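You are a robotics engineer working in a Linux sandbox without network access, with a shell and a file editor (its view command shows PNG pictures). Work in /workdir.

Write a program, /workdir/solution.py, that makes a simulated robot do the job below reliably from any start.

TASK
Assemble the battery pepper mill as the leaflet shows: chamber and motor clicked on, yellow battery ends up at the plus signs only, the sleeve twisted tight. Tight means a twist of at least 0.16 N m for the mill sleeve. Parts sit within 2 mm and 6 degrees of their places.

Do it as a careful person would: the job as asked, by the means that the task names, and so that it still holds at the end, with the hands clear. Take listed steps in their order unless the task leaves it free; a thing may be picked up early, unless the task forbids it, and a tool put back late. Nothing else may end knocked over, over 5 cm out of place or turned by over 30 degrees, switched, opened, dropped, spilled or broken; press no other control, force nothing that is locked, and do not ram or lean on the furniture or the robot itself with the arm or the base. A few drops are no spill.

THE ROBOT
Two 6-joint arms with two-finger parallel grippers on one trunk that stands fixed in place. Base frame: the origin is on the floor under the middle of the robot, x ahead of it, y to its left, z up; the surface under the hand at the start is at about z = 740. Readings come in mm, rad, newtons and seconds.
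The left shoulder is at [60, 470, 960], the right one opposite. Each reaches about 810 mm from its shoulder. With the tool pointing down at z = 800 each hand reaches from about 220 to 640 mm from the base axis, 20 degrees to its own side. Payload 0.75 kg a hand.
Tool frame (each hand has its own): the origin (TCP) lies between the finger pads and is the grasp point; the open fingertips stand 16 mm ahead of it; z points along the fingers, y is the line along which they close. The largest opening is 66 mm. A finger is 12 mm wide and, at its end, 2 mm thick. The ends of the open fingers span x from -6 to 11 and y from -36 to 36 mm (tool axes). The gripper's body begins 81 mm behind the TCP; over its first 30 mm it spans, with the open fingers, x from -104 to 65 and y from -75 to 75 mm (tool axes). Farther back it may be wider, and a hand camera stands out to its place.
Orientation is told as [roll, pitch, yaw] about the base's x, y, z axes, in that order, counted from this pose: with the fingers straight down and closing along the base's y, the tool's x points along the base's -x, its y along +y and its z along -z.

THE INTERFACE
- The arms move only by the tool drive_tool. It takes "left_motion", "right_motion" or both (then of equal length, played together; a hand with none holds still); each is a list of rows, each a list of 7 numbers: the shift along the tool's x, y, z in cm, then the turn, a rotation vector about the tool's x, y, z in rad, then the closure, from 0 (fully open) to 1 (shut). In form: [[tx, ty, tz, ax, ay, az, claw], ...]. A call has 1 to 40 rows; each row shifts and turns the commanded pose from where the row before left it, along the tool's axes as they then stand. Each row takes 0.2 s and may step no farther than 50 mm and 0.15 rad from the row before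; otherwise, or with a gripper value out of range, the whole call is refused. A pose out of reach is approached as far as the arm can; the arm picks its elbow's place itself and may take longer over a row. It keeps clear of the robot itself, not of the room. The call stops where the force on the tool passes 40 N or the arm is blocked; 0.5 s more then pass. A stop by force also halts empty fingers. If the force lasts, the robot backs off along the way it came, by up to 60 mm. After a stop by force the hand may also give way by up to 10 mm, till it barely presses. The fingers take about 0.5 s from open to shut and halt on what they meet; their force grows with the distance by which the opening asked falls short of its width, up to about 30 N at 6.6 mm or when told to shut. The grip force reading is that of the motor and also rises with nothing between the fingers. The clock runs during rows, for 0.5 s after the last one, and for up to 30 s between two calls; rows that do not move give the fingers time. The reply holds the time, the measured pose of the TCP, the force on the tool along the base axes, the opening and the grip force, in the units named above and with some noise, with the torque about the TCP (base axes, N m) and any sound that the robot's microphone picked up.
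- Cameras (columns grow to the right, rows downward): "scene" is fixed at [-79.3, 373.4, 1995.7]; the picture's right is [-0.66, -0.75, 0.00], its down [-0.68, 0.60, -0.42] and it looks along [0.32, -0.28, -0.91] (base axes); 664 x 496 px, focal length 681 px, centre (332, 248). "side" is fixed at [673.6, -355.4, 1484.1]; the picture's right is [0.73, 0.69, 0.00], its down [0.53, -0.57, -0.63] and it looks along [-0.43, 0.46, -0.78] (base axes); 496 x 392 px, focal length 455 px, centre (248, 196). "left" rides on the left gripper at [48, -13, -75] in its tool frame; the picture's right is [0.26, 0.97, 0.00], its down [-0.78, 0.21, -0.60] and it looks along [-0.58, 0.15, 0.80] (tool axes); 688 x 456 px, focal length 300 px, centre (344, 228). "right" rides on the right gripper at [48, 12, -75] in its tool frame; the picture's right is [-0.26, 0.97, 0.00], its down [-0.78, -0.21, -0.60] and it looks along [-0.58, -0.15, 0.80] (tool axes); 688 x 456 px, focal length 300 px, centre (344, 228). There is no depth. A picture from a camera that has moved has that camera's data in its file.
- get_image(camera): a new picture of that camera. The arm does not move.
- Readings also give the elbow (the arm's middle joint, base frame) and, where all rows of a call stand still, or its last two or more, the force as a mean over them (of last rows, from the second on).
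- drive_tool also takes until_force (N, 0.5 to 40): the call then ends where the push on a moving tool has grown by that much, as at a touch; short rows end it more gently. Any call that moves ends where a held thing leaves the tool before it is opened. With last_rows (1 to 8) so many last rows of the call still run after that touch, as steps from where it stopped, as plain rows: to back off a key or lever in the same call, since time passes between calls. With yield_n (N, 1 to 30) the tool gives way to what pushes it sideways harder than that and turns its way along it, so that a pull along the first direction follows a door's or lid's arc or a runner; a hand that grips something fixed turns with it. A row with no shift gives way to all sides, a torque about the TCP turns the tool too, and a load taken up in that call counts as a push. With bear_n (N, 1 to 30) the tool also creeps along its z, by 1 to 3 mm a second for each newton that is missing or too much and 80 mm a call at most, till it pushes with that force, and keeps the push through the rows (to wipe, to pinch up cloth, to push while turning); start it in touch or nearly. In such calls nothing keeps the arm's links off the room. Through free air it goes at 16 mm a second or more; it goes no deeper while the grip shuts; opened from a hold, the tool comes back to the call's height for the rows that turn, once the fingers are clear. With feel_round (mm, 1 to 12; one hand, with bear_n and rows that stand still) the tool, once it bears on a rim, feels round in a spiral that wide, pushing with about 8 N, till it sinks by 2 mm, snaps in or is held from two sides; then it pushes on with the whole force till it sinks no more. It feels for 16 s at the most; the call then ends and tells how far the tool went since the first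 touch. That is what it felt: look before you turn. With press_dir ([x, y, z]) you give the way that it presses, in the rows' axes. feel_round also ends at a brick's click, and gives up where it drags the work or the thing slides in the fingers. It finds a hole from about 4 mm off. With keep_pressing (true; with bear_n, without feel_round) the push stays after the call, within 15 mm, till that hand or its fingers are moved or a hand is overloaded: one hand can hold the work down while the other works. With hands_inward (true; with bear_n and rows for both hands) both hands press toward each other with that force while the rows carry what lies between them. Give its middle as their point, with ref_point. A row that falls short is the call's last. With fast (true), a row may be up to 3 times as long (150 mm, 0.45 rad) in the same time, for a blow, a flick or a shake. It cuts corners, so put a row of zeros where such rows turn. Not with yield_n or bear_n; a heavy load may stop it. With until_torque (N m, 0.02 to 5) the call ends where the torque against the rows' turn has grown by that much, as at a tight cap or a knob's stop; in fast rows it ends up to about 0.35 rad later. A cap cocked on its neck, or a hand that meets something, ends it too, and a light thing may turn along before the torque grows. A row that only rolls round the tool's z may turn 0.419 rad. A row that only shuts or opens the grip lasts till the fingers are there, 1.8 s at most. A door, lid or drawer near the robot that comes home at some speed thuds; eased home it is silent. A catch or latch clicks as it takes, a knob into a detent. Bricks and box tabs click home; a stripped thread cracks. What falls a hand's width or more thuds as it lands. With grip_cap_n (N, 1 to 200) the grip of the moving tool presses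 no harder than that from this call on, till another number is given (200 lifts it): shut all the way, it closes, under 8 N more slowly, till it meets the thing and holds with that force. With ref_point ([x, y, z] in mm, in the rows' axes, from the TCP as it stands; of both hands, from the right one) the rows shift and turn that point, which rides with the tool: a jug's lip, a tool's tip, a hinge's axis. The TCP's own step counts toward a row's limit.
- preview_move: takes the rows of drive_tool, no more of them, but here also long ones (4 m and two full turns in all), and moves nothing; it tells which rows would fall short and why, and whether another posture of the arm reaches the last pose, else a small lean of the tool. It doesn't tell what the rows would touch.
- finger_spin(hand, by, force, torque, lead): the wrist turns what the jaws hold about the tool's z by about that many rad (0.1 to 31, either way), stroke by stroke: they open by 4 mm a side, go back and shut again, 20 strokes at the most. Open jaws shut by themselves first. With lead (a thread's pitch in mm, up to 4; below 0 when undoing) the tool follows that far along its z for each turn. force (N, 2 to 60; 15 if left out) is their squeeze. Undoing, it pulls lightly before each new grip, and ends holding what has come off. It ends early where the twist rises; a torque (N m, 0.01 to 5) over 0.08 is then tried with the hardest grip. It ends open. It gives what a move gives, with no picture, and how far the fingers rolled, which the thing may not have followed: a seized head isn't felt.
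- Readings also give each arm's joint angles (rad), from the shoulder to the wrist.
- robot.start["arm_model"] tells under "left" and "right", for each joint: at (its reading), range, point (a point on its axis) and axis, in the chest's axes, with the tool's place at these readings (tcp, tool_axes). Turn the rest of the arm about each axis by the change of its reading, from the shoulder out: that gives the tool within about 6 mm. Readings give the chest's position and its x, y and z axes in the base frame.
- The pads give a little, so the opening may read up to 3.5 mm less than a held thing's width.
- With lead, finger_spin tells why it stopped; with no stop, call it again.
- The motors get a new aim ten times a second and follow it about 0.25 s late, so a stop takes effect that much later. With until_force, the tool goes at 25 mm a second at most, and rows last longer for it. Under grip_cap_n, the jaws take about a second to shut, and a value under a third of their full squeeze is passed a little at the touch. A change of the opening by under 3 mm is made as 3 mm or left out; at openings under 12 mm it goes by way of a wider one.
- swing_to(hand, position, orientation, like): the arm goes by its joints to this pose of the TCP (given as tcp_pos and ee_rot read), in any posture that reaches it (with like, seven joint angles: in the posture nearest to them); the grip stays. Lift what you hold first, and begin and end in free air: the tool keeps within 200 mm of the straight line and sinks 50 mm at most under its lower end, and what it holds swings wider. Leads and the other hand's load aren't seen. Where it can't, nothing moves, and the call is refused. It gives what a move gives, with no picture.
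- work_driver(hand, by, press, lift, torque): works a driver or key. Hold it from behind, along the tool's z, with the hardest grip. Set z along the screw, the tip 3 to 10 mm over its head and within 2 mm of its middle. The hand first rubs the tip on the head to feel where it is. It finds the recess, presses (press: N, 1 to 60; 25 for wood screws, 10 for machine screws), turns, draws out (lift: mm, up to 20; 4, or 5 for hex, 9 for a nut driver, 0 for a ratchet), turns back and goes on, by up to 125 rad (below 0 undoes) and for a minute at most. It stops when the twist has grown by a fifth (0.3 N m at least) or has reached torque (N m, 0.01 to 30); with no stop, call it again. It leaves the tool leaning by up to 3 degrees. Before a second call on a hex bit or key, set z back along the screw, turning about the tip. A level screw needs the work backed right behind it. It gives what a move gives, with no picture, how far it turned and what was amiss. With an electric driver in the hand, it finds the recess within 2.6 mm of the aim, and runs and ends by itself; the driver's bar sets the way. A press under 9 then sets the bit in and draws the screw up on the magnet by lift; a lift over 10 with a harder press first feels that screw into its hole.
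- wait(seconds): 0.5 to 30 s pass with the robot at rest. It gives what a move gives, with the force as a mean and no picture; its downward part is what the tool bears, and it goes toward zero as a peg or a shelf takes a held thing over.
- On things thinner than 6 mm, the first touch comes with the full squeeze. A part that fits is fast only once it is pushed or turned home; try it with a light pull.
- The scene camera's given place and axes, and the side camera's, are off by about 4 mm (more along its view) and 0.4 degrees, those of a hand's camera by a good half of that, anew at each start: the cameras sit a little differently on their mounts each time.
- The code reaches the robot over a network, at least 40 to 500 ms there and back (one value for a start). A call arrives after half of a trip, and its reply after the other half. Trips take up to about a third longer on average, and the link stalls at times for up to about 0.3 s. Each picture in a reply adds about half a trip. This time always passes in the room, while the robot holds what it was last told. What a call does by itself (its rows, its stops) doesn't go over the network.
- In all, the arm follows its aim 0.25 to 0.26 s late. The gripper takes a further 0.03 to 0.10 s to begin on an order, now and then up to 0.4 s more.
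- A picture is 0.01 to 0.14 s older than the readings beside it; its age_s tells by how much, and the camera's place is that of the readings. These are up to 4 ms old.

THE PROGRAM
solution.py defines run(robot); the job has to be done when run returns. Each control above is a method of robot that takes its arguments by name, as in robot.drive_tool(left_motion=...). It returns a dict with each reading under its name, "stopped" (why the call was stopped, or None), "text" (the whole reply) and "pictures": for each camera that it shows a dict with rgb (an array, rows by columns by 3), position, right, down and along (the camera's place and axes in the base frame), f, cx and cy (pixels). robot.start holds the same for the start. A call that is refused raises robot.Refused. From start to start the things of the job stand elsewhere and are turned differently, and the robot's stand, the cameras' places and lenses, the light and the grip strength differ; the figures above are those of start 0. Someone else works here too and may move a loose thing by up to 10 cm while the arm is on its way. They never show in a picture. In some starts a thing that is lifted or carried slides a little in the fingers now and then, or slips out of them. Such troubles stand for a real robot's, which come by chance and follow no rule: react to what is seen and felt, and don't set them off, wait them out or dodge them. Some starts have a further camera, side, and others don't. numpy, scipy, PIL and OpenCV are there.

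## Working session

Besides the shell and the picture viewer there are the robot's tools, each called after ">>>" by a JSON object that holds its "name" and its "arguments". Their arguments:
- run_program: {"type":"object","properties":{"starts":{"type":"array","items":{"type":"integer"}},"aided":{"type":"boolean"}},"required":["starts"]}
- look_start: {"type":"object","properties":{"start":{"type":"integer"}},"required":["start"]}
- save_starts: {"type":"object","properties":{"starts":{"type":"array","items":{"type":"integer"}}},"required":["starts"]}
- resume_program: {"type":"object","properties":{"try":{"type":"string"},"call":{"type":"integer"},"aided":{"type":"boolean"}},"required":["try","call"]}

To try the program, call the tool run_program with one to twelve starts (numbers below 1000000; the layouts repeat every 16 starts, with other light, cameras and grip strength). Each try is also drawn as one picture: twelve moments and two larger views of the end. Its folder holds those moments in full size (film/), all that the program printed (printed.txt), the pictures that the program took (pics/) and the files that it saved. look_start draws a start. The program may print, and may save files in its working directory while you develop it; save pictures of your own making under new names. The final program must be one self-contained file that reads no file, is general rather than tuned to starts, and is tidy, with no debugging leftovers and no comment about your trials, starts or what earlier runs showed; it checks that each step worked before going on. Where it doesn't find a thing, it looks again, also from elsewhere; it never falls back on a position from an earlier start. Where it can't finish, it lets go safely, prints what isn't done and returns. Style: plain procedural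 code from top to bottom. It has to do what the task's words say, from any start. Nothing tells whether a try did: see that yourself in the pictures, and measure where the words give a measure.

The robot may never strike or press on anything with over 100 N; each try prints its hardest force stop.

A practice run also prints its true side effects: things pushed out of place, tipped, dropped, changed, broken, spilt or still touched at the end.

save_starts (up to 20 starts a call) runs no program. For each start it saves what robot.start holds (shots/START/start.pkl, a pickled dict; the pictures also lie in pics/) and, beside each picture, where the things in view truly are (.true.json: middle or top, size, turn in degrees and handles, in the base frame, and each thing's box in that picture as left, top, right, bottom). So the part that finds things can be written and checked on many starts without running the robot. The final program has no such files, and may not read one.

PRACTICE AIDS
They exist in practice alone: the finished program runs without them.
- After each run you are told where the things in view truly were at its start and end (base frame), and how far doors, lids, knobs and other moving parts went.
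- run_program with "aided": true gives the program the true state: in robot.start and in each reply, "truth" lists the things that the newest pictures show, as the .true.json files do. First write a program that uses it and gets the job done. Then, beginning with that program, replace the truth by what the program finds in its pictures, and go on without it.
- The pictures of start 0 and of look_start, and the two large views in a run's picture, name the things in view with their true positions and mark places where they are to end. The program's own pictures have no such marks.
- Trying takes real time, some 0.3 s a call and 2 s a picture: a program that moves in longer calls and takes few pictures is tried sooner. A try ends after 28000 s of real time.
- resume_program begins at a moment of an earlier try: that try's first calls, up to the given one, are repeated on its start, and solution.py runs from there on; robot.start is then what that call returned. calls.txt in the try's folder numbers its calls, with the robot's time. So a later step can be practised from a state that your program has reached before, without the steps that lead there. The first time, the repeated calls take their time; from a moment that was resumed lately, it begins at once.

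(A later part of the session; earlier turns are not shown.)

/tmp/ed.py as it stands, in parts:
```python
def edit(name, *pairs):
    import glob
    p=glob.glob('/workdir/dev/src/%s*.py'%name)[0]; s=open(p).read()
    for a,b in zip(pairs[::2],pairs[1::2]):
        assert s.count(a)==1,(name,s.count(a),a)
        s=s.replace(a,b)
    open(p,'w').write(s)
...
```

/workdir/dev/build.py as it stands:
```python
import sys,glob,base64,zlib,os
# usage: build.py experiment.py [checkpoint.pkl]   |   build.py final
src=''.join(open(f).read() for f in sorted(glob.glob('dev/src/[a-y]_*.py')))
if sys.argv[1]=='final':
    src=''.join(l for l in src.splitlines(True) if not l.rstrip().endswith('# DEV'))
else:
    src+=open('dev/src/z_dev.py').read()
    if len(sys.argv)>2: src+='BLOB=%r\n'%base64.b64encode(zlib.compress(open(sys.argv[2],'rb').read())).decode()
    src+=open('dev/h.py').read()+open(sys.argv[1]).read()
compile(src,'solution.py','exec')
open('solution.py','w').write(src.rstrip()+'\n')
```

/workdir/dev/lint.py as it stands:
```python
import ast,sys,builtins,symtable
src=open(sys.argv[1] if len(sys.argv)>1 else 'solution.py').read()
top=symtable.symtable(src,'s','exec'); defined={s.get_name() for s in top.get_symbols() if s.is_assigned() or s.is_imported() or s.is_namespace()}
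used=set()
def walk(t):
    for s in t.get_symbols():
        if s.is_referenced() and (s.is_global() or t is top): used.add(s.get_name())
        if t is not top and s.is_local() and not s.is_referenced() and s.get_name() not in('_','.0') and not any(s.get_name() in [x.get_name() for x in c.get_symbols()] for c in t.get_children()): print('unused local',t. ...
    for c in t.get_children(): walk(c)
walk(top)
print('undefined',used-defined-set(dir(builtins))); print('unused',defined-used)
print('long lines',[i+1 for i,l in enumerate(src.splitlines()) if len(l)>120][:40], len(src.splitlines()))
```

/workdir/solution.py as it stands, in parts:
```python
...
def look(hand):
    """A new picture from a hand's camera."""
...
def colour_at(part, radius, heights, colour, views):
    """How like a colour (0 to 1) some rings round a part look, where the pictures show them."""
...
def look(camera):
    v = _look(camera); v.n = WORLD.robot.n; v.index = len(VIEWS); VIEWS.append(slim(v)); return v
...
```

```bash
cd /workdir; python3 dev/build.py final; python3 dev/lint.py | tail -12; wc solution.py; awk 'length>120{print FILENAME":"FNR": "length}' solution.py; grep -n "DEV\|TRACE\|LOUD\|traceback" solution.py; cat dev/src/b_* dev/src/d_cam.py | cut -c1-200
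```

```text
unused local room_at ignore
unused local others_than parts
unused local loose_parts shape
unused local check_hold pinch
unused local check_hold swings
unused local junction base
unused local junction radius
unused local find_mill foot
unused local lambda place
undefined set()
unused {'back', 'run', 'ledge', 'top'}
long lines [508, 1802, 2213] 2585
  2585  15752 123204 solution.py
solution.py:508: 123
solution.py:1802: 124
solution.py:2213: 121
# ---------------------------------------------------------------- kinematics

SIDE = {'left': 1.0, 'right': -1.0}
SHOULDER = {hand: np.array([60.0, 470.0 * SIDE[hand], 960.0]) for hand in HANDS}
UPPER_ARM = np.array([59.55, 0.0, 300.0])
FOREARM, WRIST_TO_TCP = 300.0, 199.75
FULL_OPENING = 66.0
# The wrist is kept bent to one side, so no path crosses its singular straight posture.
JOINT_LOW = np.array([-2.9, -1.7, 0.36, -2.95, 0.22, -2.95])
JOINT_HIGH = np.array([2.9, 1.15, 2.95, 2.95, 2.08, 2.95])


def base_pose(hand, ideal=False):
    """The place and axes of an arm's base: as calibrated, or as the robot's own readings assume."""
    return (SHOULDER[hand], np.eye(3)) if ideal else (SHOULDER[hand] + ARM[hand].base[:3], ARM[hand].tilt)


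def chain(hand, q, ideal=False):
    """Joint axes, points on them, and the TCP's place and axes, for one or many postures."""
    q, sign, (origin, tilt) = np.asarray(q, float), -SIDE[hand], base_pose(hand, ideal)
    waist = tilt @ about(2, sign * q[..., 0])
    upper = waist @ about(1, q[..., 1])
    fore = upper @ about(1, q[..., 2])
    rolled = fore @ about(2, sign * q[..., 3])
    rot = rolled @ about(1, q[..., 4]) @ about(2, sign * q[..., 5])
    elbow = origin + upper @ UPPER_ARM
    wrist = elbow + FOREARM * fore[..., 2]
    shoulder = np.broadcast_to(origin, elbow.shape)
    axes = np.stack([sign * waist[..., 2], waist[..., 1], waist[..., 1], sign * fore[..., 2],
                     rolled[..., 1], sign * rot[..., 2]], axis=-2)
    points = np.stack([shoulder, shoulder, elbow, wrist, wrist, wrist], axis=-2)
    return axes, points, wrist + WRIST_TO_TCP * rot[..., 2], rot


def forward(hand, q, ideal=False):
    return chain(hand, q, ideal)[2:]


def jacobian(hand, q, point=None):
    """How a point of the tool (the TCP if none is given) shifts and turns with each joint."""
    axes, points, tcp, _ = chain(hand, q)
    return np.vstack([np.cross(axes, (tcp if point is None else point) - points).T, axes.T])


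def inverse(hand, pos, rot):
    """The postures for one or many poses of the TCP; NaN where they are outside the working range."""
    sign, (origin, tilt) = -SIDE[hand], base_pose(hand)
    wrist, rot = (pos - WRIST_TO_TCP * rot[..., 2] - origin) @ tilt, tilt.T @ rot
    upper, crank = norm(UPPER_ARM), np.arctan2(UPPER_ARM[0], UPPER_ARM[2])
    bend = np.arccos(np.clip((norm(wrist) ** 2 - upper ** 2 - FOREARM ** 2) / (2 * upper * FOREARM), -1, 1))
    azimuth = np.arctan2(wrist[..., 1], wrist[..., 0])
    lean = (np.arctan2(norm(wrist[..., :2]), wrist[..., 2])
            - np.arctan2(FOREARM * np.sin(bend), upper + FOREARM * np.cos(bend)))
    m = about(1, -lean - bend) @ about(2, -azimuth) @ rot
    q = np.stack([sign * azimuth, lean - crank, bend + crank, sign * np.arctan2(m[..., 1, 2], m[..., 0, 2]),
                  np.arccos(m[..., 2, 2].clip(-1, 1)), sign * np.arctan2(m[..., 2, 1], -m[..., 2, 0])], axis=-1)
    return np.where(leeway(q)[..., None] >= 0, q, np.nan)


def leeway(q):
    """How far the joint that is nearest to the end of its range is from it."""
    return np.minimum(q - JOINT_LOW, JOINT_HIGH - q).min(axis=-1)


def posture_near(hand, pos, rot, q, ideal=False):
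    """The posture for a pose that lies close to that of posture q."""
    weight = np.array([1, 1, 1, 200, 200, 200.0])
    for _ in range(4):
        p, r = forward(hand, q, ideal)
        jac = jacobian(hand, q) * weight[:, None]
        miss = np.r_[pos - p, turn_vector(rot @ r.T)] * weight
        q = q + np.linalg.solve(jac.T @ jac + 25 * np.eye(6), jac.T @ miss)
    return q


def harmonics(q):
    return np.array([np.ones(6), np.sin(q), np.cos(q)])


def joint_error(hand, q):
    """By how much the true joint angles exceed the readings, near this posture."""
    return (ARM[hand].offset * harmonics(q)).sum(axis=0)


def set_calibration(hand, values):
    arm = ARM[hand]
    arm.calibration, arm.offset = values, values[:18].reshape(3, 6)
    arm.base, arm.tilt, arm.mount = values[18:24], turn(values[21:24]), values[24:]


# ---------------------------------------------------------------- cameras

def camera_mount(hand, error=np.zeros(6)):
    """Place and axes of a hand's camera in its tool frame, with the mounting error applied."""
    s = SIDE[hand]
    along = unit(np.array([-0.5769, 0.1527 * s, 0.8024]))
    right = unit(np.cross([0.0, 0.0, s], along) * -s)
    axes = np.stack([right, np.cross(along, right), along], axis=1)
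    return np.array([47.65, -12.7 * s, -75.05]) + error[:3], turn(error[3:]) @ axes


def place_view(view):
    """Works out where a picture was taken from, and where both hands were, with the present calibration."""
    hand, arm = view.camera, ARM[view.camera]
    bias = np.median(arm.biases, axis=0)
    place, axes = camera_mount(hand)
    rot = turn(-bias[3:]) @ view.given_rot @ axes.T
    view.reads[hand] = posture_near(hand, view.given_pos - bias[:3] - rot @ place, rot, view.reads[hand], True)
    view.hands = {h: (*forward(h, q + joint_error(h, q)), view.widths[h]) for h, q in view.reads.items()}
    place, axes = camera_mount(hand, arm.mount)
    pos, rot = view.hands[hand][:2]
    view.pos, view.rot = pos + rot @ place, rot @ axes


def look(hand):
    """A new picture from a hand's camera."""
    picture, arm = WORLD.robot.get_image(camera=hand)['pictures'][hand], ARM[hand]
    view = Record(camera=hand, rgb=np.asarray(picture['rgb'], np.uint8), f=picture['f'], layers={},
                  centre=np.array([picture['cx'], picture['cy']]) - 0.5, given_pos=np.array(picture['position']),
                  given_rot=turn(turn_vector(np.array([picture['right'], picture['down'], picture['along']]).T)),
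                  reads={h: ARM[h].read for h in HANDS}, widths={h: ARM[h].width for h in HANDS})
    place, axes = camera_mount(hand)
    arm.biases.append(np.r_[view.given_pos - arm.read_pos - arm.read_rot @ place,
                            turn_vector(view.given_rot @ (arm.read_rot @ axes).T)])
    place_view(view)
    return view


def project(view, points):
    """Pixel positions and depths of points."""
    local = (points - view.pos) @ view.rot
    depth = local[..., 2]
    return local[..., :2] / np.maximum(depth, 1.0)[..., None] * view.f + view.centre, depth


def pixel_slopes(view, pixels, depth):
    """How the pixel positions of some points change as the points move."""
    slopes = np.dstack([np.broadcast_to(view.f * np.eye(2), (len(depth), 2, 2)), view.centre - pixels])
    return slopes / np.maximum(depth, 20)[:, None, None] @ view.rot.T


def rays(view, pixels):
    pixels = np.asarray(pixels, float)
    return unit(np.concatenate([(pixels - view.centre) / view.f, np.ones(pixels.shape[:-1] + (1,))],
                               axis=-1) @ view.rot.T)


def in_picture(view, pixels, depth):
    return (depth > 25) & np.all((pixels > 3) & (pixels < np.array(view.rgb.shape[1::-1]) - 4), axis=-1)


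def sample(image, pixels):
    pixels = pixels.astype(np.float32)
    return cv2.remap(image, pixels[..., 0], pixels[..., 1], cv2.INTER_LINEAR,
                     borderMode=cv2.BORDER_REPLICATE).astype(np.float32)


# ---------------------------------------------------------------- colours

def ramp(value, zero, one):
    return np.clip((value - zero) / (one - zero), 0, 1)


def balance_white(views, points):
    """Takes each camera's white from the paper around the printed points that it sees."""
    for hand in HANDS:
        colours = []
        for view in (v for v in views if v.camera == hand):
            pixels, depth = project(view, points + [0, 6, 0])
            pixels = pixels[in_picture(view, pixels, depth)].astype(int)
            colours.append(view.rgb[pixels[:, 1], pixels[:, 0]])
        colours = np.concatenate(colours)
        ARM[hand].white = np.median(colours[colours.min(axis=1) >= np.percentile(colours.min(axis=1), 70)], axis=0)


def layers(view):
    """A picture's tones, for finding edges, and how like each colour its pixels are (0 to 255)."""
    if not view.layers:
        image = cv2.GaussianBlur(view.rgb, (0, 0), 0.7) / ARM[view.camera].white.astype(np.float32)
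        red, green, blue = cv2.split(np.log(image + 0.06))
        warm, sunny, light = red - green, green - blue, image.max(axis=2)
        grey = ramp(np.abs(warm), 0.2, 0.12) * ramp(np.abs(sunny), 0.21, 0.13)
        tone, cool = (0.8 * image) ** 0.7, cv2.GaussianBlur(blue - red, (0, 0), 1)
        slope = np.hypot(*(cv2.Sobel(tone, -1, *order) for order in ((1, 0), (0, 1)))).max(axis=2)
        busy = ramp(cv2.GaussianBlur(cv2.dilate(slope, np.ones((3, 3))), (0, 0), 1.5), 0.1, 0.35)
        fine = ramp(cv2.morphologyEx(cool, cv2.MORPH_TOPHAT, np.ones((31, 31))), 0.07, 0.2)
        maps = dict(red=ramp(warm - sunny, 0.2, 0.45), green=ramp(warm, -0.12, -0.3),
                    yellow=ramp(sunny - np.abs(warm), 0.45, 0.7), pale=grey * ramp(light, 0.2, 0.35),
                    dark=grey * ramp(light, 0.7, 0.5),
                    board=ramp(warm, 0.17, 0.12) * ramp(sunny, 0.12, 0.2) * ramp(light, 0.4, 0.55),
                    steel=fine * busy * ramp(np.abs(cool), 0.45, 0.25), busy=busy, tone=tone)
        view.layers = {name: (255 * m.clip(0, 1)).astype(np.uint8) for name, m in maps.items()}
    return view.layers


def colour_map(view, colours):
    return np.maximum.reduce([layers(view)[name] for name in colours])
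```

```bash
cd /workdir; grep -v "# DEV" dev/src/e_cal.py | cut -c1-200; sed -n 110,152p dev/src/d_shape.py
```

```text
# ---------------------------------------------------------------- calibration

# Poses of the left hand for the survey (x, y, z, azimuth, dip, roll); the right hand mirrors them.
SURVEY = [(290, 70, 965, 0, 90, 10), (260, 60, 1000, 0, 90, 20), (440, 150, 980, 0, 90, -10),
          (400, 380, 990, -110, 75, -150), (410, 290, 1000, -110, 45, -170), (320, 340, 990, -40, 45, -170),
          (450, 320, 970, -60, 45, -110), (380, 380, 970, -90, 60, -110), (450, 260, 955, 0, 90, 70),
          (330, 240, 1000, 40, 60, 170), (350, 180, 1000, 40, 30, -160), (480, 200, 965, 30, 60, -170),
          (300, 420, 980, -30, 38, 40)]
PARKING = (300, 340, 1020, 0, 90, 0)
# How far each arm may be off: joint zeros, their change with the angle, the base, the camera's mount.
CALIBRATION_SPREAD = np.tile([0.03, 0.02, 0.02, 0.04, 0.04, 0.08] + [0.002] * 12
                             + [1, 1, 1, 0.005, 0.005, 0.0001] + [3, 2, 3, 0.003, 0.003, 0.003], 2)


def mirrored_posture(hand, pose):
    x, y, z, azimuth, dip, roll = pose
    s = SIDE[hand]
    return inverse(hand, np.array([x, s * y, z], float), tool_axes(*np.radians([s * azimuth, dip, s * roll])))


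def features(view):
    grey = cv2.cvtColor(view.rgb, cv2.COLOR_RGB2GRAY)
    grey = np.clip(grey * (150.0 / max(np.percentile(grey, 70), 30)), 0, 255).astype(np.uint8)
    free = cv2.erode(1 - covered_pixels(view), np.ones((11, 11), np.uint8))
    spots, descriptors = cv2.SIFT_create(1500, contrastThreshold=0.012, enable_precise_upscale=True
                                         ).detectAndCompute(grey, free)
    if descriptors is None:
        return np.zeros((0, 2)), np.zeros((0, 128), np.float32)
    return np.array([s.pt for s in spots]), np.sqrt(descriptors / descriptors.sum(axis=1, keepdims=True))


def match_features(a, b, slack):
    """Index pairs of like features whose rays meet, within slack rad, over the table."""
    if min(len(a.spots), len(b.spots)) < 10 or norm(a.pos - b.pos) < 25:
        return []
    ray_a, ray_b = rays(a, a.spots), rays(b, b.spots)
    across = unit(np.cross(unit(b.pos - a.pos), ray_a))
    distance = 2 - 2 * a.descriptors @ b.descriptors.T + 9.0 * (np.abs(across @ ray_b.T) > 2 * slack + 0.03)
    best = distance.argmin(axis=1)
    first, second = np.partition(distance, 1, axis=1)[:, :2].T
    index = np.flatnonzero((first < 0.6 * second) & (first < 0.3)
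                           & (distance.argmin(axis=0)[best] == np.arange(len(best))))
    index = index[np.abs((across[index] * ray_b[best[index]]).sum(axis=1)) < slack]
    if slack > 0.02:
        if len(index) < 12:
            return []
        inliers = cv2.findEssentialMat((a.spots[index] - a.centre) / a.f, (b.spots[best[index]] - b.centre) / b.f,
                                       np.eye(3), cv2.RANSAC, 0.999, 0.8 / a.f)[1]
        index = index[inliers.ravel() > 0] if inliers is not None and inliers.sum() >= 10 else []
    return [(i, best[i]) for i in index]


def meeting_point(origins, directions):
    """The point nearest to some rays, and how well they fix it (0 for parallel rays)."""
    across = np.eye(3) - directions[:, :, None] * directions[:, None, :]
    total = across.sum(axis=0)
    return (np.linalg.solve(total + 1e-9 * np.eye(3), np.einsum('nij,nj->i', across, origins)),
            np.linalg.eigvalsh(total)[0])


def feature_tracks(views, slack):
    """Points seen in three pictures or more, and their sightings (view, point, column, row)."""
    group = {}
    for i, j in itertools.combinations(range(len(views)), 2):
        for m, n in match_features(views[i], views[j], slack):
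            a, b = group.setdefault((i, m), [(i, m)]), group.setdefault((j, n), [(j, n)])
            if a is not b and not {v for v, _ in a} & {v for v, _ in b}:
                a += b
                group.update({key: a for key in b})
    points, sightings = [], []
    for track in {id(t): t for t in group.values() if len(t) >= 3}.values():
        origins = np.array([views[i].pos for i, _ in track])
        directions = np.array([rays(views[i], views[i].spots[k]) for i, k in track])
        point, spread = meeting_point(origins, directions)
        if (spread > 0.02 and 690 < point[2] < 1030
                and norm(unit(point - origins) - directions).max() < slack + 0.01):
            sightings += [(i, len(points), *views[i].spots[k]) for i, k in track]
            points.append(point)
    return np.array(points), np.array(sightings)


def on_table(points):
    """Which points lie in the densest level layer near the table's height."""
    levels = TABLE + np.arange(-5, 5.1, 0.25)
    level = levels[np.exp(-(points[:, 2, None] - levels) ** 2 / 2).sum(axis=0).argmax()]
    return np.abs(points[:, 2] - level) < 2


def camera_motion(view):
    """How a picture's camera shifts and turns with each of its arm's calibration values."""
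    hand, q = view.camera, view.reads[view.camera]
    by_joint, by_base = jacobian(hand, q + joint_error(hand, q), view.pos), np.eye(6)
    by_base[:3, 3:] = np.cross(np.eye(3), view.pos - SHOULDER[hand]).T
    return np.hstack([by_joint * h for h in harmonics(q)] + [by_base, np.kron(np.eye(2), view.hands[hand][1])])


def adjust_bundle(views, points, sightings, scales, grounded):
    """Fits the calibration and the points to the sightings; grounded points are drawn to the table's top.

    Gives the misses in pixels, and how unsure the cameras' places stay.
    """
    seen_by, which, count = sightings[:, 0].astype(int), sightings[:, 1].astype(int), len(points)
    for scale in scales:
        miss = np.zeros((len(which), 2))
        by_point, by_arm = np.zeros((len(which), 2, 3)), np.zeros((len(which), 2, 2, 30))
        for i, view in enumerate(views):
            rows = seen_by == i
            pixels, depth = project(view, points[which[rows]])
            miss[rows], by_point[rows] = pixels - sightings[rows, 2:], pixel_slopes(view, pixels, depth)
            by_turn = np.cross(by_point[rows], (points[which[rows]] - view.pos)[:, None, :])
            by_arm[rows, :, HANDS.index(view.camera)] = np.dstack([-by_point[rows], by_turn]) @ camera_motion(view)
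        root = 2 / np.sqrt(1 + (norm(miss)[:, None] / scale) ** 2) / max(2 * scale, 1.0)
        by_point, by_arm = by_point * root[..., None], by_arm.reshape(-1, 2, 60) * root[..., None]
        own, mixed, pull = np.zeros((count, 3, 3)), np.zeros((count, 60, 3)), np.zeros((count, 3))
        np.add.at(own, which, by_point.transpose(0, 2, 1) @ by_point)
        np.add.at(mixed, which, by_arm.transpose(0, 2, 1) @ by_point)
        np.add.at(pull, which, np.einsum('nki,nk->ni', by_point, root * miss))
        own[grounded, 2, 2] += 1
        pull[grounded, 2] += points[grounded, 2] - TABLE
        own, by_arm = np.linalg.inv(own + 1e-7 * np.eye(3)), by_arm.reshape(-1, 60)
        values, shared = np.concatenate([ARM[hand].calibration for hand in HANDS]), np.hstack(mixed @ own)
        normal = by_arm.T @ by_arm + np.diag(CALIBRATION_SPREAD ** -2.0) - shared @ np.hstack(mixed).T
        step = np.linalg.solve(normal, shared @ pull.ravel() - by_arm.T @ (root * miss).ravel()
                               - values / CALIBRATION_SPREAD ** 2)
        points -= np.einsum('nij,nj->ni', own, pull + step @ mixed)
        for hand, value in zip(HANDS, (values + step).reshape(2, 30)):
            set_calibration(hand, value)
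        for view in views:
            place_view(view)
    return norm(miss), np.sqrt(np.diag(np.linalg.inv(normal))).reshape(2, 30)[:, 24:27].max()


def calibrate(views):
    """Calibrates both arms and their cameras from what their pictures share. Tells whether it worked."""
    for view in views:
        place_view(view)
        view.spots, view.descriptors = features(view)
    for slack, scales in ((0.14, 20 * 0.7 ** np.arange(11)), (0.012, [2, 1, 1, 0.7]), (0.004, [1, 0.6, 0.5, 0.5])):
        points, sightings = feature_tracks(views, slack)
        if len(points) < 30:
            return False
        miss, doubt = adjust_bundle(views, points, sightings, scales, on_table(points) & (slack < 0.01))
    WORLD.landmarks = points
    balance_white(views, points[points[:, 2] > 790])
    return np.median(miss) < 0.6 and doubt < 1.0


              convex([(0, -4.5, 11.5, 1.5, 9), (-20, -13.5, 16, 3, 18)], 4)]
BODY = [convex([(-70, -24, 24, -76, 76), (-102, -36, 30, -76, 76)], 18),
        convex([(-68, 38, 60, -24, 24), (-92, 25, 65, -24, 24)], 17),
        convex([(-92, -104, -85, -24, 24), (-112, -106, -20, -24, 24), (-140, -85, -20, -24, 24)], 25),
        convex([(-100, -40, 26, -24, 24), (-150, -38, 38, -38, 38), (-225, -38, 38, -38, 38)], 32)]


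def crosses(solid, origin, ends, margin):
    """Which of the straight lines from the origin to the ends pass through a convex solid."""
    normals = solid.planes[:, :3]
    outside = normals @ origin + solid.planes[:, 3] - margin
    rate = (ends - origin) @ normals.T
    at = -outside / np.where(np.abs(rate) < 1e-9, 1e-9, rate)
    return np.where(rate < 0, at, 0).max(axis=-1) < np.where(rate >= 0, at, 1).min(axis=-1).clip(max=1)


def behind_grippers(view, points, margin=1.0):
    """Which points a gripper hides in a picture."""
    hidden = np.zeros(len(points), bool)
    for hand, (pos, rot, width) in view.hands.items():
        origin, ends = (view.pos - pos) @ rot, (points - pos) @ rot
        for side in (1, -1):
            flip, gap = np.array([1, side, 1]), np.array([0, width / 2, 0])
            for solid in FINGER:
                hidden |= crosses(solid, origin * flip - gap, ends * flip - gap, margin)
        if hand != view.camera:
            for solid in BODY:
                hidden |= crosses(solid, origin, ends, margin + 2)
    return hidden


def covered_pixels(view, solids=()):
    """The pixels of a picture that show a gripper or one of these solids."""
    rows, columns = view.rgb.shape[:2]
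    grid = np.stack(np.meshgrid(np.arange(4, columns, 8), np.arange(4, rows, 8)), axis=-1)
    ends = view.pos + 2000 * rays(view, grid).reshape(-1, 3)
    hidden = behind_grippers(view, ends, 1.5)
    for solid in solids:
        hidden |= crosses(solid, view.pos, ends, 3.0)
    return cv2.resize(hidden.reshape(grid.shape[:2]).astype(np.uint8), (columns, rows),
                      interpolation=cv2.INTER_NEAREST)
```

```bash
cd /workdir; f(){ grep -v "DEV fit\|DEV labels" runs/$1/log.txt | grep -B$3 -A${4:-1} -E "^$2 s:" | cut -c1-${W:-420}; echo ------; }; f 044_start230 1245 6 1; f 044_start241 1317 6 1; f 045_start249 1641 6 6; f 045_start259 1259 6 8; f 045_start249 862 3 1
```

```text
DEV polarity 0.9083818142641672
DEV plan battery 0.31 right (105, 12.3) 1209.8
DEV locate battery 1 1 0.52 0.35 0.17 0.16 0.33 0.18 0.18 best 0.52 [-0.  -0.2 -0.2] 0.0
DEV glide 40.0(1.1,0.0|3) 32.4(2.0,0.0|4) 24.2(1.0,0.0|5) 18.9(0.9,0.0|5) 13.5(0.2,0.0|4) 10.3(0.5,0.0|5) 7.0(0.6,0.0|5) 6.0(2.3,0.0|4) 4.1(0.6,0.0|4) 2.5(1.4,0.0|4) 1.7(1.1,0.0|4) -0.5(0.7,0.0|3)
DEV centre c-0.6,0.4
DEV closed battery 23.6 25.3
1245 s: the fingers did not get hold of the battery
CHECKPOINT 18 call 733 t 1249.0
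------
DEV polarity 1.1612059877714525
DEV plan battery 0.34 right (105, 12.3) 1281.9
DEV locate battery 1 1 0.53 0.34 0.24 0.23 0.29 0.15 0.17 best 0.53 [ 0.3  0.1 -0.5] 0.0
DEV glide 35.3(0.3,0.0|4) 28.0(1.2,0.0|2) 20.4(1.4,0.0|4) 14.6(1.2,0.0|5) 10.3(1.0,0.0|5) 7.9(0.8,0.0|6) 5.6(1.9,0.0|5) 3.3(0.3,0.0|4) 1.3(0.5,0.0|3) 0.6(0.5,0.0|5) 0.1(0.9,0.0|4)
DEV centre c0.5,-0.7 c-0.2,0.1
DEV closed battery 23.6 27.7
1317 s: the fingers did not get hold of the battery
CHECKPOINT 22 call 859 t 1320.2
------
DEV locate sleeve 1 1 0.73 0.72 0.73 0.72 0.54 0.66 0.72 best 0.73 [ 0.1 -0.4  1.2] 0.3
DEV glide 67.0(5.3,0.0|3) 67.1(2.7,0.0|2) 66.6(1.1,0.0|3) 60.4(3.4,0.0|4) 56.6(1.4,0.0|2) 49.2(2.0,0.0|3) 38.9(3.4,0.0|3) 38.4(1.7,0.0|-4) 31.2(0.6,0.0|4) 24.1(0.3,0.0|5) 19.7(3.2,0.0|3) 14.4(2.0,0.0|4) 11.9(1.6,0.0|4) 5.8(1.3,0.0|5) 5.5(0.8,1.2|5) 2.7(1.9,0.0|5) 0.5(0.8,0.0|5) 0.5(0.9,0.5|4) 0.6(0.5,1.1|4) -1.8(1.8,0.0|-7)
DEV centre c-0.0,-1.8 c0.4,-0.8 c0.2,-0.3
DEV closed sleeve 49.3 31.6
DEV locate sleeve 1 1 0.59 0.59 0.57 0.38 0.20 0.10 0.06 0.05 0.05 0.16 0.08 0.14 best 0.59 [-1.5  0.7 -0.8] 0.1
DEV locate sleeve 1 1 0.22 0.23 0.23 0.04 0.05 0.05 0.04 0.09 0.04 0.10 0.05 0.09 best 0.59 [0. 0. 0.] 0.0
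1641 s: the sleeve is not held as it should be
CHECKPOINT 26 call 1096 t 1647.7
=== mill 9 [406.9  89.3 739.9] cpu 309 MB 477
DEV locate sleeve 1 1 0.54 0.54 0.54 0.34 0.10 0.09 0.06 0.25 0.06 0.14 0.07 0.14 best 0.54 [ 0.3  0.  -0.1] 0.4
DEV glide 45.0(4.8,0.0|3) 43.2(3.8,0.0|3) 43.3(1.4,0.0|2) 36.1(0.2,0.0|3) 28.2(1.6,0.0|3) 21.1(0.8,0.0|4) 15.4(0.5,0.0|2) 10.8(0.9,0.0|3) 9.0(1.0,0.0|3) 5.4(1.6,0.0|2) 4.8(0.9,0.9|3) 2.8(0.6,0.0|3) 1.1(1.1,0.0|4) 0.9(1.0,0.9|6) 1.1(1.1,2.0|6)
CHECKPOINT 27 call 1120 t 1677.2
=== mill 9 [406.9  89.3 739.9] cpu 312 MB 477
------
DEV locate battery 1 1 0.53 0.31 0.17 0.19 0.32 0.23 0.23 best 0.53 [-0.2 -0.   0. ] 0.2
DEV glide 26.5(2.4,0.0|2) 21.6(2.1,0.0|3) 14.2(1.1,0.0|3) 9.3(0.3,0.0|4) 6.6(2.0,0.0|4) 3.7(0.5,0.0|2) 1.1(1.6,0.0|2) 0.1(1.2,0.0|2)
DEV centre c-0.7,-1.0 c0.4,-0.1
DEV closed battery 12.6 29.2
DEV locate battery 1 1 0.56 0.56 0.56 0.30 0.28 0.29 0.24 0.28 0.18 0.10 0.19 0.06 best 0.56 [ 0.2 -0.2  2.1] 1.1
DEV locate battery 1 1 0.58 0.51 0.52 0.30 0.29 0.29 0.22 0.26 0.15 0.03 0.05 0.04 best 0.58 [-1.2  0.3  1.3] 0.5
1259 s: the battery is not held as it should be
CHECKPOINT 23 call 843 t 1266.1
=== mill 7 [306.2 102.5 739.9] cpu 287 MB 477
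DEV locate battery 1 1 0.55 0.55 0.49 0.29 0.25 0.17 0.17 0.27 0.18 0.11 0.06 0.07 best 0.55 [ 1.2 -0.6 -1.5] 0.5
DEV glide 41.4(3.1,0.0|2) 39.4(1.8,0.0|2) 32.5(1.5,0.0|2) 25.2(1.6,0.0|3) 16.7(1.8,0.0|4) 11.5(2.3,0.0|3) 6.9(2.3,0.0|4) 3.9(2.7,0.0|4) 3.1(1.1,0.0|3) 2.7(0.4,1.0|4) 2.1(0.1,2.0|6) 1.7(2.2,3.1|5) 0.6(1.9,0.0|8) 0.5(1.7,0.5|7) 0.5(1.6,1.1|7) 0.6(1.8,1.7|6) 0.4(0.8,2.1|10)
CHECKPOINT 24 call 869 t 1293.0
=== mill 7 [306.2 102.5 739.9] cpu 289 MB 477
DEV locate battery 1 2 0.52 0.30 0.52 0.44 0.31 0.17 0.14 best 0.52 [-0.6  1.   0.7] 0.3
DEV examine battery [(0.54, 224, 89), (0.44, 224, 90)] [ 0. -0. -0.] [469.1 151.3 746.1]
------
DEV lined [True, True, True] [ 0.1 -0.  -0.1] 0.43 0.51
DEV glide 14.8(1.9,0.0|1) 13.0(2.1,0.0|4) 12.7(0.2,2.9|5) 12.7(2.9,6.2|8) 12.8(2.7,6.2|5) 13.0(1.9,6.2|5)
DEV height 11.0 entry 7 goal -2.0 [ 0.7 -1.5  5.6]
862 s: the motor stops 11 mm over its place
CHECKPOINT 13 call 626 t 867.3
------
```

```bash
cd /workdir; for n in 508 1802 2213; do sed -n ${n}p solution.py; done; grep -n "^# ---" solution.py; cat dev/lint.py | head -30; python3 -m pyflakes solution.py 2>&1 | head -3
```

```text
                            (10, 146, 1), (0, 146, 0), (0, 115, 0), (23.1, 115, 0)], [(['red'], 0, 138)], smooth=[2, 3, 4])
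    return sum(sign * (colour_at(battery, 7.5, heights, 'yellow', views) - colour_at(battery, 7.5, heights, 'green', views))
    """Finds out which wells are at the plus labels. Of each kind, the one farther from the batteries is filled first."""
35:# ---------------------------------------------------------------- geometry
98:# ---------------------------------------------------------------- kinematics
188:# ---------------------------------------------------------------- moving the arms
323:# ---------------------------------------------------------------- cameras
390:# ---------------------------------------------------------------- colours
432:# ---------------------------------------------------------------- shapes of the parts
511:# ---------------------------------------------------------------- shape of a gripper
584:# ---------------------------------------------------------------- calibration
731:# ---------------------------------------------------------------- fitting a part to pictures
938:# ---------------------------------------------------------------- finding things on the table
1210:# ---------------------------------------------------------------- keeping clear of things
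1384:# ---------------------------------------------------------------- looking closely
1466:# ---------------------------------------------------------------- the mill
1497:# ---------------------------------------------------------------- choosing a grip
1632:# ---------------------------------------------------------------- room on the table
1728:# ---------------------------------------------------------------- measuring parts
1879:# ---------------------------------------------------------------- picking up and setting down
2021:# ---------------------------------------------------------------- putting a part on the mill
2255:# ---------------------------------------------------------------- twisting the sleeve tight
2370:# ---------------------------------------------------------------- searching the table
2491:# ---------------------------------------------------------------- the job
import ast,sys,builtins,symtable
src=open(sys.argv[1] if len(sys.argv)>1 else 'solution.py').read()
top=symtable.symtable(src,'s','exec'); defined={s.get_name() for s in top.get_symbols() if s.is_assigned() or s.is_imported() or s.is_namespace()}
used=set()
def walk(t):
    for s in t.get_symbols():
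        if s.is_referenced() and (s.is_global() or t is top): used.add(s.get_name())
        if t is not top and s.is_local() and not s.is_referenced() and s.get_name() not in('_','.0') and not any(s.get_name() in [x.get_name() for x in c.get_symbols()] for c in t.get_children()): print('unused local',t.get_name(),s.get_name())
    for c in t.get_children(): walk(c)
walk(top)
print('undefined',used-defined-set(dir(builtins))); print('unused',defined-used)
print('long lines',[i+1 for i,l in enumerate(src.splitlines()) if len(l)>120][:40], len(src.splitlines()))
python3.13: No module named pyflakes
```

```bash
cd /workdir && cat dev/ed.py && cat dev/build.py && cat dev/src/a_head.py && awk 'length>120 {print FILENAME": "FNR": "$0}' dev/src/*.py
```

```text
def edit(name, *pairs):
    import glob
    p=glob.glob('/workdir/dev/src/%s*.py'%name)[0]; s=open(p).read()
    for a,b in zip(pairs[::2],pairs[1::2]):
        assert s.count(a)==1,(name,s.count(a),a)
        s=s.replace(a,b)
    open(p,'w').write(s)
def replace_def(name, func, text):
    import glob,re
    p=glob.glob('/workdir/dev/src/%s*.py'%name)[0]; s=open(p).read()
    m=re.search(r'^def %s\(.*?(?=^\S|\Z)'%func, s[0:], re.S|re.M)
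    a=m.start(); m2=re.search(r'\n\n\n', s[a:]); b=a+m2.start()+3 if m2 else len(s)
    s=s[:a]+(text.strip('\n')+'\n\n\n' if text.strip() else '')+s[b:]
    open(p,'w').write(s)
import sys,glob,base64,zlib,os
# usage: build.py experiment.py [checkpoint.pkl]   |   build.py final
src=''.join(open(f).read() for f in sorted(glob.glob('dev/src/[a-y]_*.py')))
if sys.argv[1]=='final':
    src=''.join(l for l in src.splitlines(True) if not l.rstrip().endswith('# DEV'))
else:
    src+=open('dev/src/z_dev.py').read()
    if len(sys.argv)>2: src+='BLOB=%r\n'%base64.b64encode(zlib.compress(open(sys.argv[2],'rb').read())).decode()
    src+=open('dev/h.py').read()+open(sys.argv[1]).read()
compile(src,'solution.py','exec')
open('solution.py','w').write(src.rstrip()+'\n')
"""Assembles the battery pepper mill.

The program calibrates both arms from their own pictures, finds the parts, and then fits them
one by one in the order of the leaflet. Lengths are in mm and angles in rad, in the base frame.
"""
import itertools

import cv2
import numpy as np
from scipy import ndimage
from scipy.spatial import ConvexHull
from scipy.spatial.transform import Rotation

HANDS = ('left', 'right')
OTHER = {'left': 'right', 'right': 'left'}
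UP = np.array([0.0, 0.0, 1.0])
TABLE, BOARD = 740.0, 750.0


class Record:
    """A plain bundle of named values."""

    def __init__(self, **values):
        vars(self).update(values)


class Trouble(Exception):
    """A step did not work out; the text says what was seen or felt."""


ARM = {}
WORLD = Record()


# ---------------------------------------------------------------- geometry

def unit(v):
    return v / np.linalg.norm(v, axis=-1, keepdims=True)


def norm(v):
    return np.linalg.norm(v, axis=-1)


def turn(vector):
    return Rotation.from_rotvec(vector).as_matrix()


def turn_vector(matrix):
    return Rotation.from_matrix(matrix).as_rotvec()


def about(axis, angle):
    """Rotation matrices about the x, y or z axis (0, 1, 2), for one angle or an array of them."""
    c, s = np.cos(angle), np.sin(angle)
    i, j = (axis + 1) % 3, (axis + 2) % 3
    m = np.zeros(np.shape(angle) + (3, 3))
    m[..., axis, axis] = 1.0
    m[..., i, i], m[..., j, j], m[..., i, j], m[..., j, i] = c, c, -s, s
    return m


def angle_between(a, b):
    return float(np.arctan2(norm(np.cross(a, b)), np.dot(a, b)))


def turn_onto(a, b):
    """The smallest rotation that takes direction a to direction b."""
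    axis = np.cross(a, b)
    if norm(axis) < 1e-9:
        axis = np.cross(a, np.eye(3)[np.argmin(np.abs(a))])
    return turn(unit(axis) * angle_between(a, b))


def aligned(like, axis, target):
    """The axes nearest to some that lay a direction, given in them, along a target direction."""
    return turn_onto(like @ axis, target) @ like


def heading(azimuth, elevation=0.0):
    return np.array([np.cos(azimuth) * np.cos(elevation), np.sin(azimuth) * np.cos(elevation),
                     np.sin(elevation)])


def tool_axes(azimuth, dip, roll):
    """A tool that points to the azimuth, dipping below the level; at roll 0 its camera is below."""
    return about(2, azimuth) @ about(1, np.pi / 2 + dip) @ about(2, roll)


def steps(first, last, spacing):
    return np.linspace(first, last, int(np.ceil(abs(last - first) / spacing)) + 1)


def wrap(angle):
    return (angle + np.pi) % (2 * np.pi) - np.pi


dev/src/d_shape.py: 77:                             (10, 146, 1), (0, 146, 0), (0, 115, 0), (23.1, 115, 0)], [(['red'], 0, 138)], smooth=[2, 3, 4])
dev/src/e_cal.py: 143:         print('DEV cal', len(points), len(sightings), np.median(miss), doubt, ARM['left'].mount[:3], ARM['right'].mount[:3])  # DEV
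dev/src/f_fit.py: 105:     print('DEV labels', np.abs(sign).sum().round(1), (pattern[match.argmax()] @ sign).round(1), seen.sum().round(1)) if LOUD > 1 else 0  # DEV
dev/src/f_fit.py: 198:     print('DEV fit', [(p.shape.name, round(float(p.score), 2), int(p.support)) for p in parts], (total[:first].reshape(-1, 6) * [1, 1, 1, 57.3, 57.3, 57.3]).round(1).tolist(), total[first:-2].round(1)) if LOUD else 0  # DEV
dev/src/g_find.py: 270:         print('DEV guess', shape.name, middle(part), part.rot[:, 2], '%.2f %.2f %d' % (part.score, guess.colour, part.support), [(round(t.score, 2), t.support) for t in twins]) if LOUD > 2 else 0  # DEV
dev/src/h_plan.py: 101:     print('DEV arrived', hand, len(path), (tool_pose(hand)[0] - forward(hand, path[-1])[0]).round(1), np.degrees(norm(turn_vector(tool_pose(hand)[1] @ forward(hand, path[-1])[1].T))).round(1), (1000 * (posture(hand) - path[-1])).round(), path[-1]) if LOUD > 2 else 0  # DEV
dev/src/k_pick.py: 57:     print('DEV locate', group[-1].shape.name, len(group), len(views), *TRACE[:12], 'best %.2f' % group_score(group), (middle(group[0]) - middle(Record(**before[0][1]))).round(1), np.degrees(angle_between(group[0].rot[:, 2], before[0][1]['rot'][:, 2])).round(1)); TRACE.clear()  # DEV
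dev/src/k_pick.py: 77:     return sum(sign * (colour_at(battery, 7.5, heights, 'yellow', views) - colour_at(battery, 7.5, heights, 'green', views))
dev/src/k_pick.py: 123:     print('DEV examine', shape.name, [(round(float(t.score), 2), int(t.support), round(float(np.degrees(np.arccos(t.rot[2, 2]))))) for t in twins], (middle(best) - middle(part)).round(1), middle(best).round(1))  # DEV
dev/src/k_pick.py: 283:     print('DEV plan', part.shape.name, round(value, 2), hand, grip and (round(np.degrees(np.arccos(-grip.rot[2, 2]))), grip.reach), WORLD.reply['t'])  # DEV
dev/src/l_place.py: 65:         print('DEV lined', [bool(v) for v in views], (world_pose(part)[0] - next_seat().pos - before).round(1), round(part.score, 2), round(group_score(WORLD.mill), 2))  # DEV
dev/src/l_place.py: 92:         print('DEV press', load, (-pose_error(hand, pos, rot, point)[0]).round(1), np.degrees(turn_vector(tool_pose(hand)[1] @ rot.T)).round(1), arm.force) if LOUD > 1 else 0  # DEV
dev/src/l_place.py: 134:     print('DEV seated?', [(round(float(t.score), 2), int(t.support)) for t in twins], colour_at(part, 10.6, [16.6], 'red', views) if part.shape is RING else polarity(part, views) if part.shape is BATTERY else '')  # DEV
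dev/src/l_place.py: 189:     print('DEV off seat', shape.name, off.round(1), np.degrees(lean).round(1), round(part.score, 2), part.support, WORLD.sounds)  # DEV
dev/src/l_place.py: 199:     """Finds out which wells are at the plus labels. Of each kind, the one farther from the batteries is filled first."""
dev/src/m_twist.py: 70:     print('DEV holder', (tool_pose(HOLDER)[0] + 5 * tool_pose(HOLDER)[1][:, 2] - WORLD.mill[0].pos).round(1), value.max())  # DEV
dev/src/z_dev.py: 9:         self.robot = robot; self.start = robot.start; self.Refused = robot.Refused; self.n = n; self.truth = robot.start.get('truth')
dev/src/z_dev.py: 17:                 if extra: print('   #%d %s %s: %s' % (self.n, name, {k: v for k, v in kw.items() if 'motion' not in k}, ' | '.join(extra)[:600]))
dev/src/z_dev.py: 22:     return Record(**{k: x for k, x in vars(v).items() if k in ('camera','f','centre','pos','rot','given_pos','given_rot','reads','widths','hands','tag','n')}, layers={})
dev/src/z_dev.py: 28:     ARM.update(arms); vars(WORLD).update(w); [vars(WORLD).setdefault(k,v) for k,v in (('detours',0),('securings',3),('edge',185.),('clutter',[]))]; [vars(p).setdefault('slipping',False) for p in WORLD.parts]; WORLD.robot = Spy(robot, n); WORLD.sounds = ''
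dev/src/z_dev.py: 56:         print('DEV rel',tag,[(k[-6:],T[k]['yaw'],T[k]['centre'][2]) for k in ('pepper chamber','motor unit','mill sleeve') if k in T], (T['motor unit']['yaw']-T['mill sleeve']['yaw'])%360 if 'motor unit' in T and 'mill sleeve' in T else None)
dev/src/z_dev.py: 61:     try: return '(%d,%d,%.0f)'%((T['motor unit']['yaw']-T['mill sleeve']['yaw'])%360,T['motor unit']['yaw'],ARM[TURNER].force[2])
```

```bash
cd /workdir && cat dev/src/o_main.py && wc -l solution.py
```

```text
# ---------------------------------------------------------------- the job

MOST_STEPS, MOST_TROUBLES = 80, 10


def left_to_do():
    todo = [f'put on the {shape.name}' for shape in ORDER[max(len(WORLD.mill), 1):]]
    return todo + ['twist the sleeve tight'] * (not WORLD.tight) + ['click the motor on again'] * WORLD.motor_loose


def next_step():
    unchecked, to_fit = [part for part in WORLD.parts if part.checks], ORDER[len(WORLD.mill):]
    held = [arm.held for arm in ARM.values() if arm.held]
    aslant = [part for part in WORLD.parts if may_roll(part) and part.shape not in to_fit[:1]]
    if any(part.slipping for part in held):
        set_down_all()
    elif WORLD.in_doubt or (to_fit and to_fit[0] in missing()):
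        search()
    elif any(part.shape not in to_fit[:1] or WORLD.troubles % 4 == 3 for part in held):
        set_down_all()
    elif aslant and not held and WORLD.securings < 3:
        secure(aslant[WORLD.securings % len(aslant)])
    elif not WORLD.mill:
        set_up_foot()
    elif unchecked:
        check_seat(unchecked[0])
    elif on_mill(MOTOR) and not WORLD.wells:
        read_labels()
    elif to_fit:
        add_part()
    else:
        tighten()


def clear_hands():
    """Gets both hands into free air. A part that has left the fingers counts as lost."""
    for hand in (HOLDER, TURNER):
        arm = ARM[hand]
        pause()
        if arm.held and not holds(hand, arm.held.shape):
            WORLD.parts.remove(arm.held)
            arm.held, WORLD.in_doubt = None, True
        if not arm.held and arm.claw == 1:
            drive(hand, [arm.read - SAG])
            set_opening(hand, min(arm.width + 24, FULL_OPENING))
        withdraw(hand)
        if arm.adrift:
            park(hand)
            anchor(hand)


def set_down_all():
    for hand in HANDS:
        for _ in range(2):
            place = ARM[hand].held and stopover(ARM[hand].held, lambda place: 1.0)[3]
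            if place and not attempt(lambda: put_down(hand, place)):
                clear_hands()
        if ARM[hand].held:
            lower_blindly(hand)


def attempt(action):
    """Carries out an action and tells whether it worked; if not, it prints why."""
    try:
        action()
        return True
    except (Trouble, WORLD.robot.Refused, ValueError) as trouble:
        print(traceback.format_exc()) if not isinstance(trouble, Trouble) else 0; TRACE.clear()  # DEV
        print(f'{WORLD.reply["t"]:.0f} s: {trouble}')
        return False


def run(robot):
    start_arms(robot)
    WORLD.parts, WORLD.mill, WORLD.wells, WORLD.decoys = [], [], [], []
    WORLD.stands, WORLD.clutter, WORLD.posts = [], [], []
    WORLD.surveys = WORLD.securings = WORLD.detours = WORLD.twists = WORLD.troubles = 0
    WORLD.calibrated, WORLD.in_doubt, WORLD.tight, WORLD.motor_loose = False, True, False, False
    WORLD.floor = np.full(grid_points(AREA_LOW, AREA_HIGH, CELL, [TABLE]).shape[:2], TABLE)
    WORLD.edge, WORLD.rng = AREA_LOW[0], np.random.default_rng(0)
    work()


def work():
    for _ in range(MOST_STEPS):
        todo = left_to_do()
        if not todo or WORLD.troubles > MOST_TROUBLES:
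            break
        if not attempt(next_step):
            WORLD.troubles += 1
            attempt(clear_hands)
        if len(left_to_do()) < len(todo):
            WORLD.troubles = WORLD.detours = 0
        step_done()  # DEV
    for action in (set_down_all, clear_hands, lambda: park(HOLDER), lambda: park(TURNER)):
        attempt(action)
    print('Not done: ' + ', '.join(left_to_do()) if left_to_do() else 'The mill is assembled and twisted tight.')


2585 solution.py
```

```bash
cd /workdir && sed -n 72,80p dev/src/d_shape.py; sed -n 70,80p dev/src/k_pick.py; sed -n 196,204p dev/src/l_place.py; grep -n '^# ------' solution.py
```

```text
                          (22.8, 11, 0), (22.8, 105, 0.8), (0, 105, 0)],
                [(['dark'], 0, 75), (['dark', 'green', 'yellow'], 75, 105)], motor_marks())
BATTERY = revolve('battery', [(0, 0, 0), (7, 0, 0.5), (7, 35, 0), (7, 49.2, 0.6), (2.7, 49.2, 0), (2.7, 50.3, 0),
                              (0, 50.3, 0)], [(['green'], 0, 35), (['yellow'], 35, 49)])
SLEEVE = revolve('sleeve', [(23.1, 0, 0.8), (26, 0, 0.3), (26, 124, 0), (24.4, 130, 0), (18.6, 138, 0), (10, 138, 0),
                            (10, 146, 1), (0, 146, 0), (0, 115, 0), (23.1, 115, 0)], [(['red'], 0, 138)], smooth=[2, 3, 4])


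# ---------------------------------------------------------------- shape of a gripper
        points = pos + rings @ rot.T
        seen.append(sample(layers(view)[colour], project(view, points)[0][None])[0, visible(view, points, WORLD.parts)])
    return np.concatenate(seen).mean() / 255


def polarity(battery, views):
    """Above 0 if a battery's yellow end is where its model has it, below 0 if it is the other end."""
    return sum(sign * (colour_at(battery, 7.5, heights, 'yellow', views) - colour_at(battery, 7.5, heights, 'green', views))
               for heights, sign in (((39, 45), 1), ((5, 11), -1)))




def read_labels():
    """Finds out which wells are at the plus labels. Of each kind, the one farther from the batteries is filled first."""
    motor, views = on_mill(MOTOR), []
    top = motor.pos + np.concatenate([ring_points(23.5, height, AZIMUTHS[::3]) for height in (LABEL_FROM, 106)])
    for hand in HANDS:
        views += filter(None, [look_at(hand, top, views, [motor], 130.0, steepest=0.75)])
    if not turn_to_labels(motor, views, others_than(motor)):
35:# ---------------------------------------------------------------- geometry
98:# ---------------------------------------------------------------- kinematics
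188:# ---------------------------------------------------------------- moving the arms
323:# ---------------------------------------------------------------- cameras
390:# ---------------------------------------------------------------- colours
432:# ---------------------------------------------------------------- shapes of the parts
511:# ---------------------------------------------------------------- shape of a gripper
584:# ---------------------------------------------------------------- calibration
731:# ---------------------------------------------------------------- fitting a part to pictures
938:# ---------------------------------------------------------------- finding things on the table
1210:# ---------------------------------------------------------------- keeping clear of things
1384:# ---------------------------------------------------------------- looking closely
1466:# ---------------------------------------------------------------- the mill
1497:# ---------------------------------------------------------------- choosing a grip
1632:# ---------------------------------------------------------------- room on the table
1728:# ---------------------------------------------------------------- measuring parts
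1879:# ---------------------------------------------------------------- picking up and setting down
2021:# ---------------------------------------------------------------- putting a part on the mill
2255:# ---------------------------------------------------------------- twisting the sleeve tight
2370:# ---------------------------------------------------------------- searching the table
2491:# ---------------------------------------------------------------- the job
```

```bash
cd /workdir && cat > /tmp/e.py <<'EOF'
exec(open('/workdir/dev/ed.py').read())
edit('d_shape', "(23.1, 115, 0)], [(['red'], 0, 138)], smooth=[2, 3, 4])", "(23.1, 115, 0)],\n                 [(['red'], 0, 138)], smooth=[2, 3, 4])")
edit('k_pick', """    return sum(sign * (colour_at(battery, 7.5, heights, 'yellow', views) - colour_at(battery, 7.5, heights, 'green', views))
               for heights, sign in (((39, 45), 1), ((5, 11), -1)))""",
"""    def yellowness(heights):
        return colour_at(battery, 7.5, heights, 'yellow', views) - colour_at(battery, 7.5, heights, 'green', views)
    return yellowness((39, 45)) - yellowness((5, 11))""")
edit('l_place', "Finds out which wells are at the plus labels. Of each kind, the one farther from the batteries is filled first.", "Finds out which wells are at the plus labels. Of each kind, the one farther from the batteries comes first.")
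edit('o_main', "WORLD.robot.Refused, ValueError)", "WORLD.robot.Refused, ValueError, IndexError)")
edit('a_head', """one by one in the order of the leaflet. Lengths are in mm and angles in rad, in the base frame.
""", """one by one in the order of the leaflet. Each part is measured on the table, again in the fingers,
and once more on its seat before the next one is taken. At the end one hand holds the mill while
the other twists the sleeve tight. A step that fails is reported, and tried again after a new look.

Lengths are in mm and angles in rad, in the base frame.
""")
EOF
python3 /tmp/e.py && python3 dev/build.py final && python3 dev/lint.py | tail -8; awk 'length>120 {print FILENAME": "FNR": "$0}' solution.py; grep -n -i -E 'DEV|TRACE|LOUD|traceback|open\(|pickle|truth' solution.py | head; cp solution.py dev/final_v1.py
```

```text
unused local check_hold swings
unused local junction base
unused local junction radius
unused local find_mill foot
unused local lambda place
undefined set()
unused {'ledge', 'run', 'top', 'back'}
long lines [] 2591
1113:    cloud = rng.uniform(-1, 1, (40000, 3)) * (np.array([shape.radius, shape.radius, shape.height / 2]) + 12)
1114:    heights = cloud[:, 2] + shape.height / 2
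1115:    gaps = shape_distance(shape, np.c_[cloud[:, :2], heights])
1116:    outside = np.abs(cloud[:, 2]) > shape.height / 2
1117:    outside |= norm(cloud[:, :2]) > shape.radius * (shape is not SHAFT)
1120:    insides = [cloud[(gaps < 0) & (heights > low) & (heights < high)][:40] for _, low, high in shape.zones]
1121:    shell = cloud[outside & (gaps > 5) & (gaps < 12)][:60]
1167:    cloud = middle(part) + 0.6 * part.shape.radius * np.vstack([np.eye(3), -np.eye(3)])
1168:    worth = [visible(view, cloud, others).mean() / norm(view.pos - middle(part)) for view in views]
```

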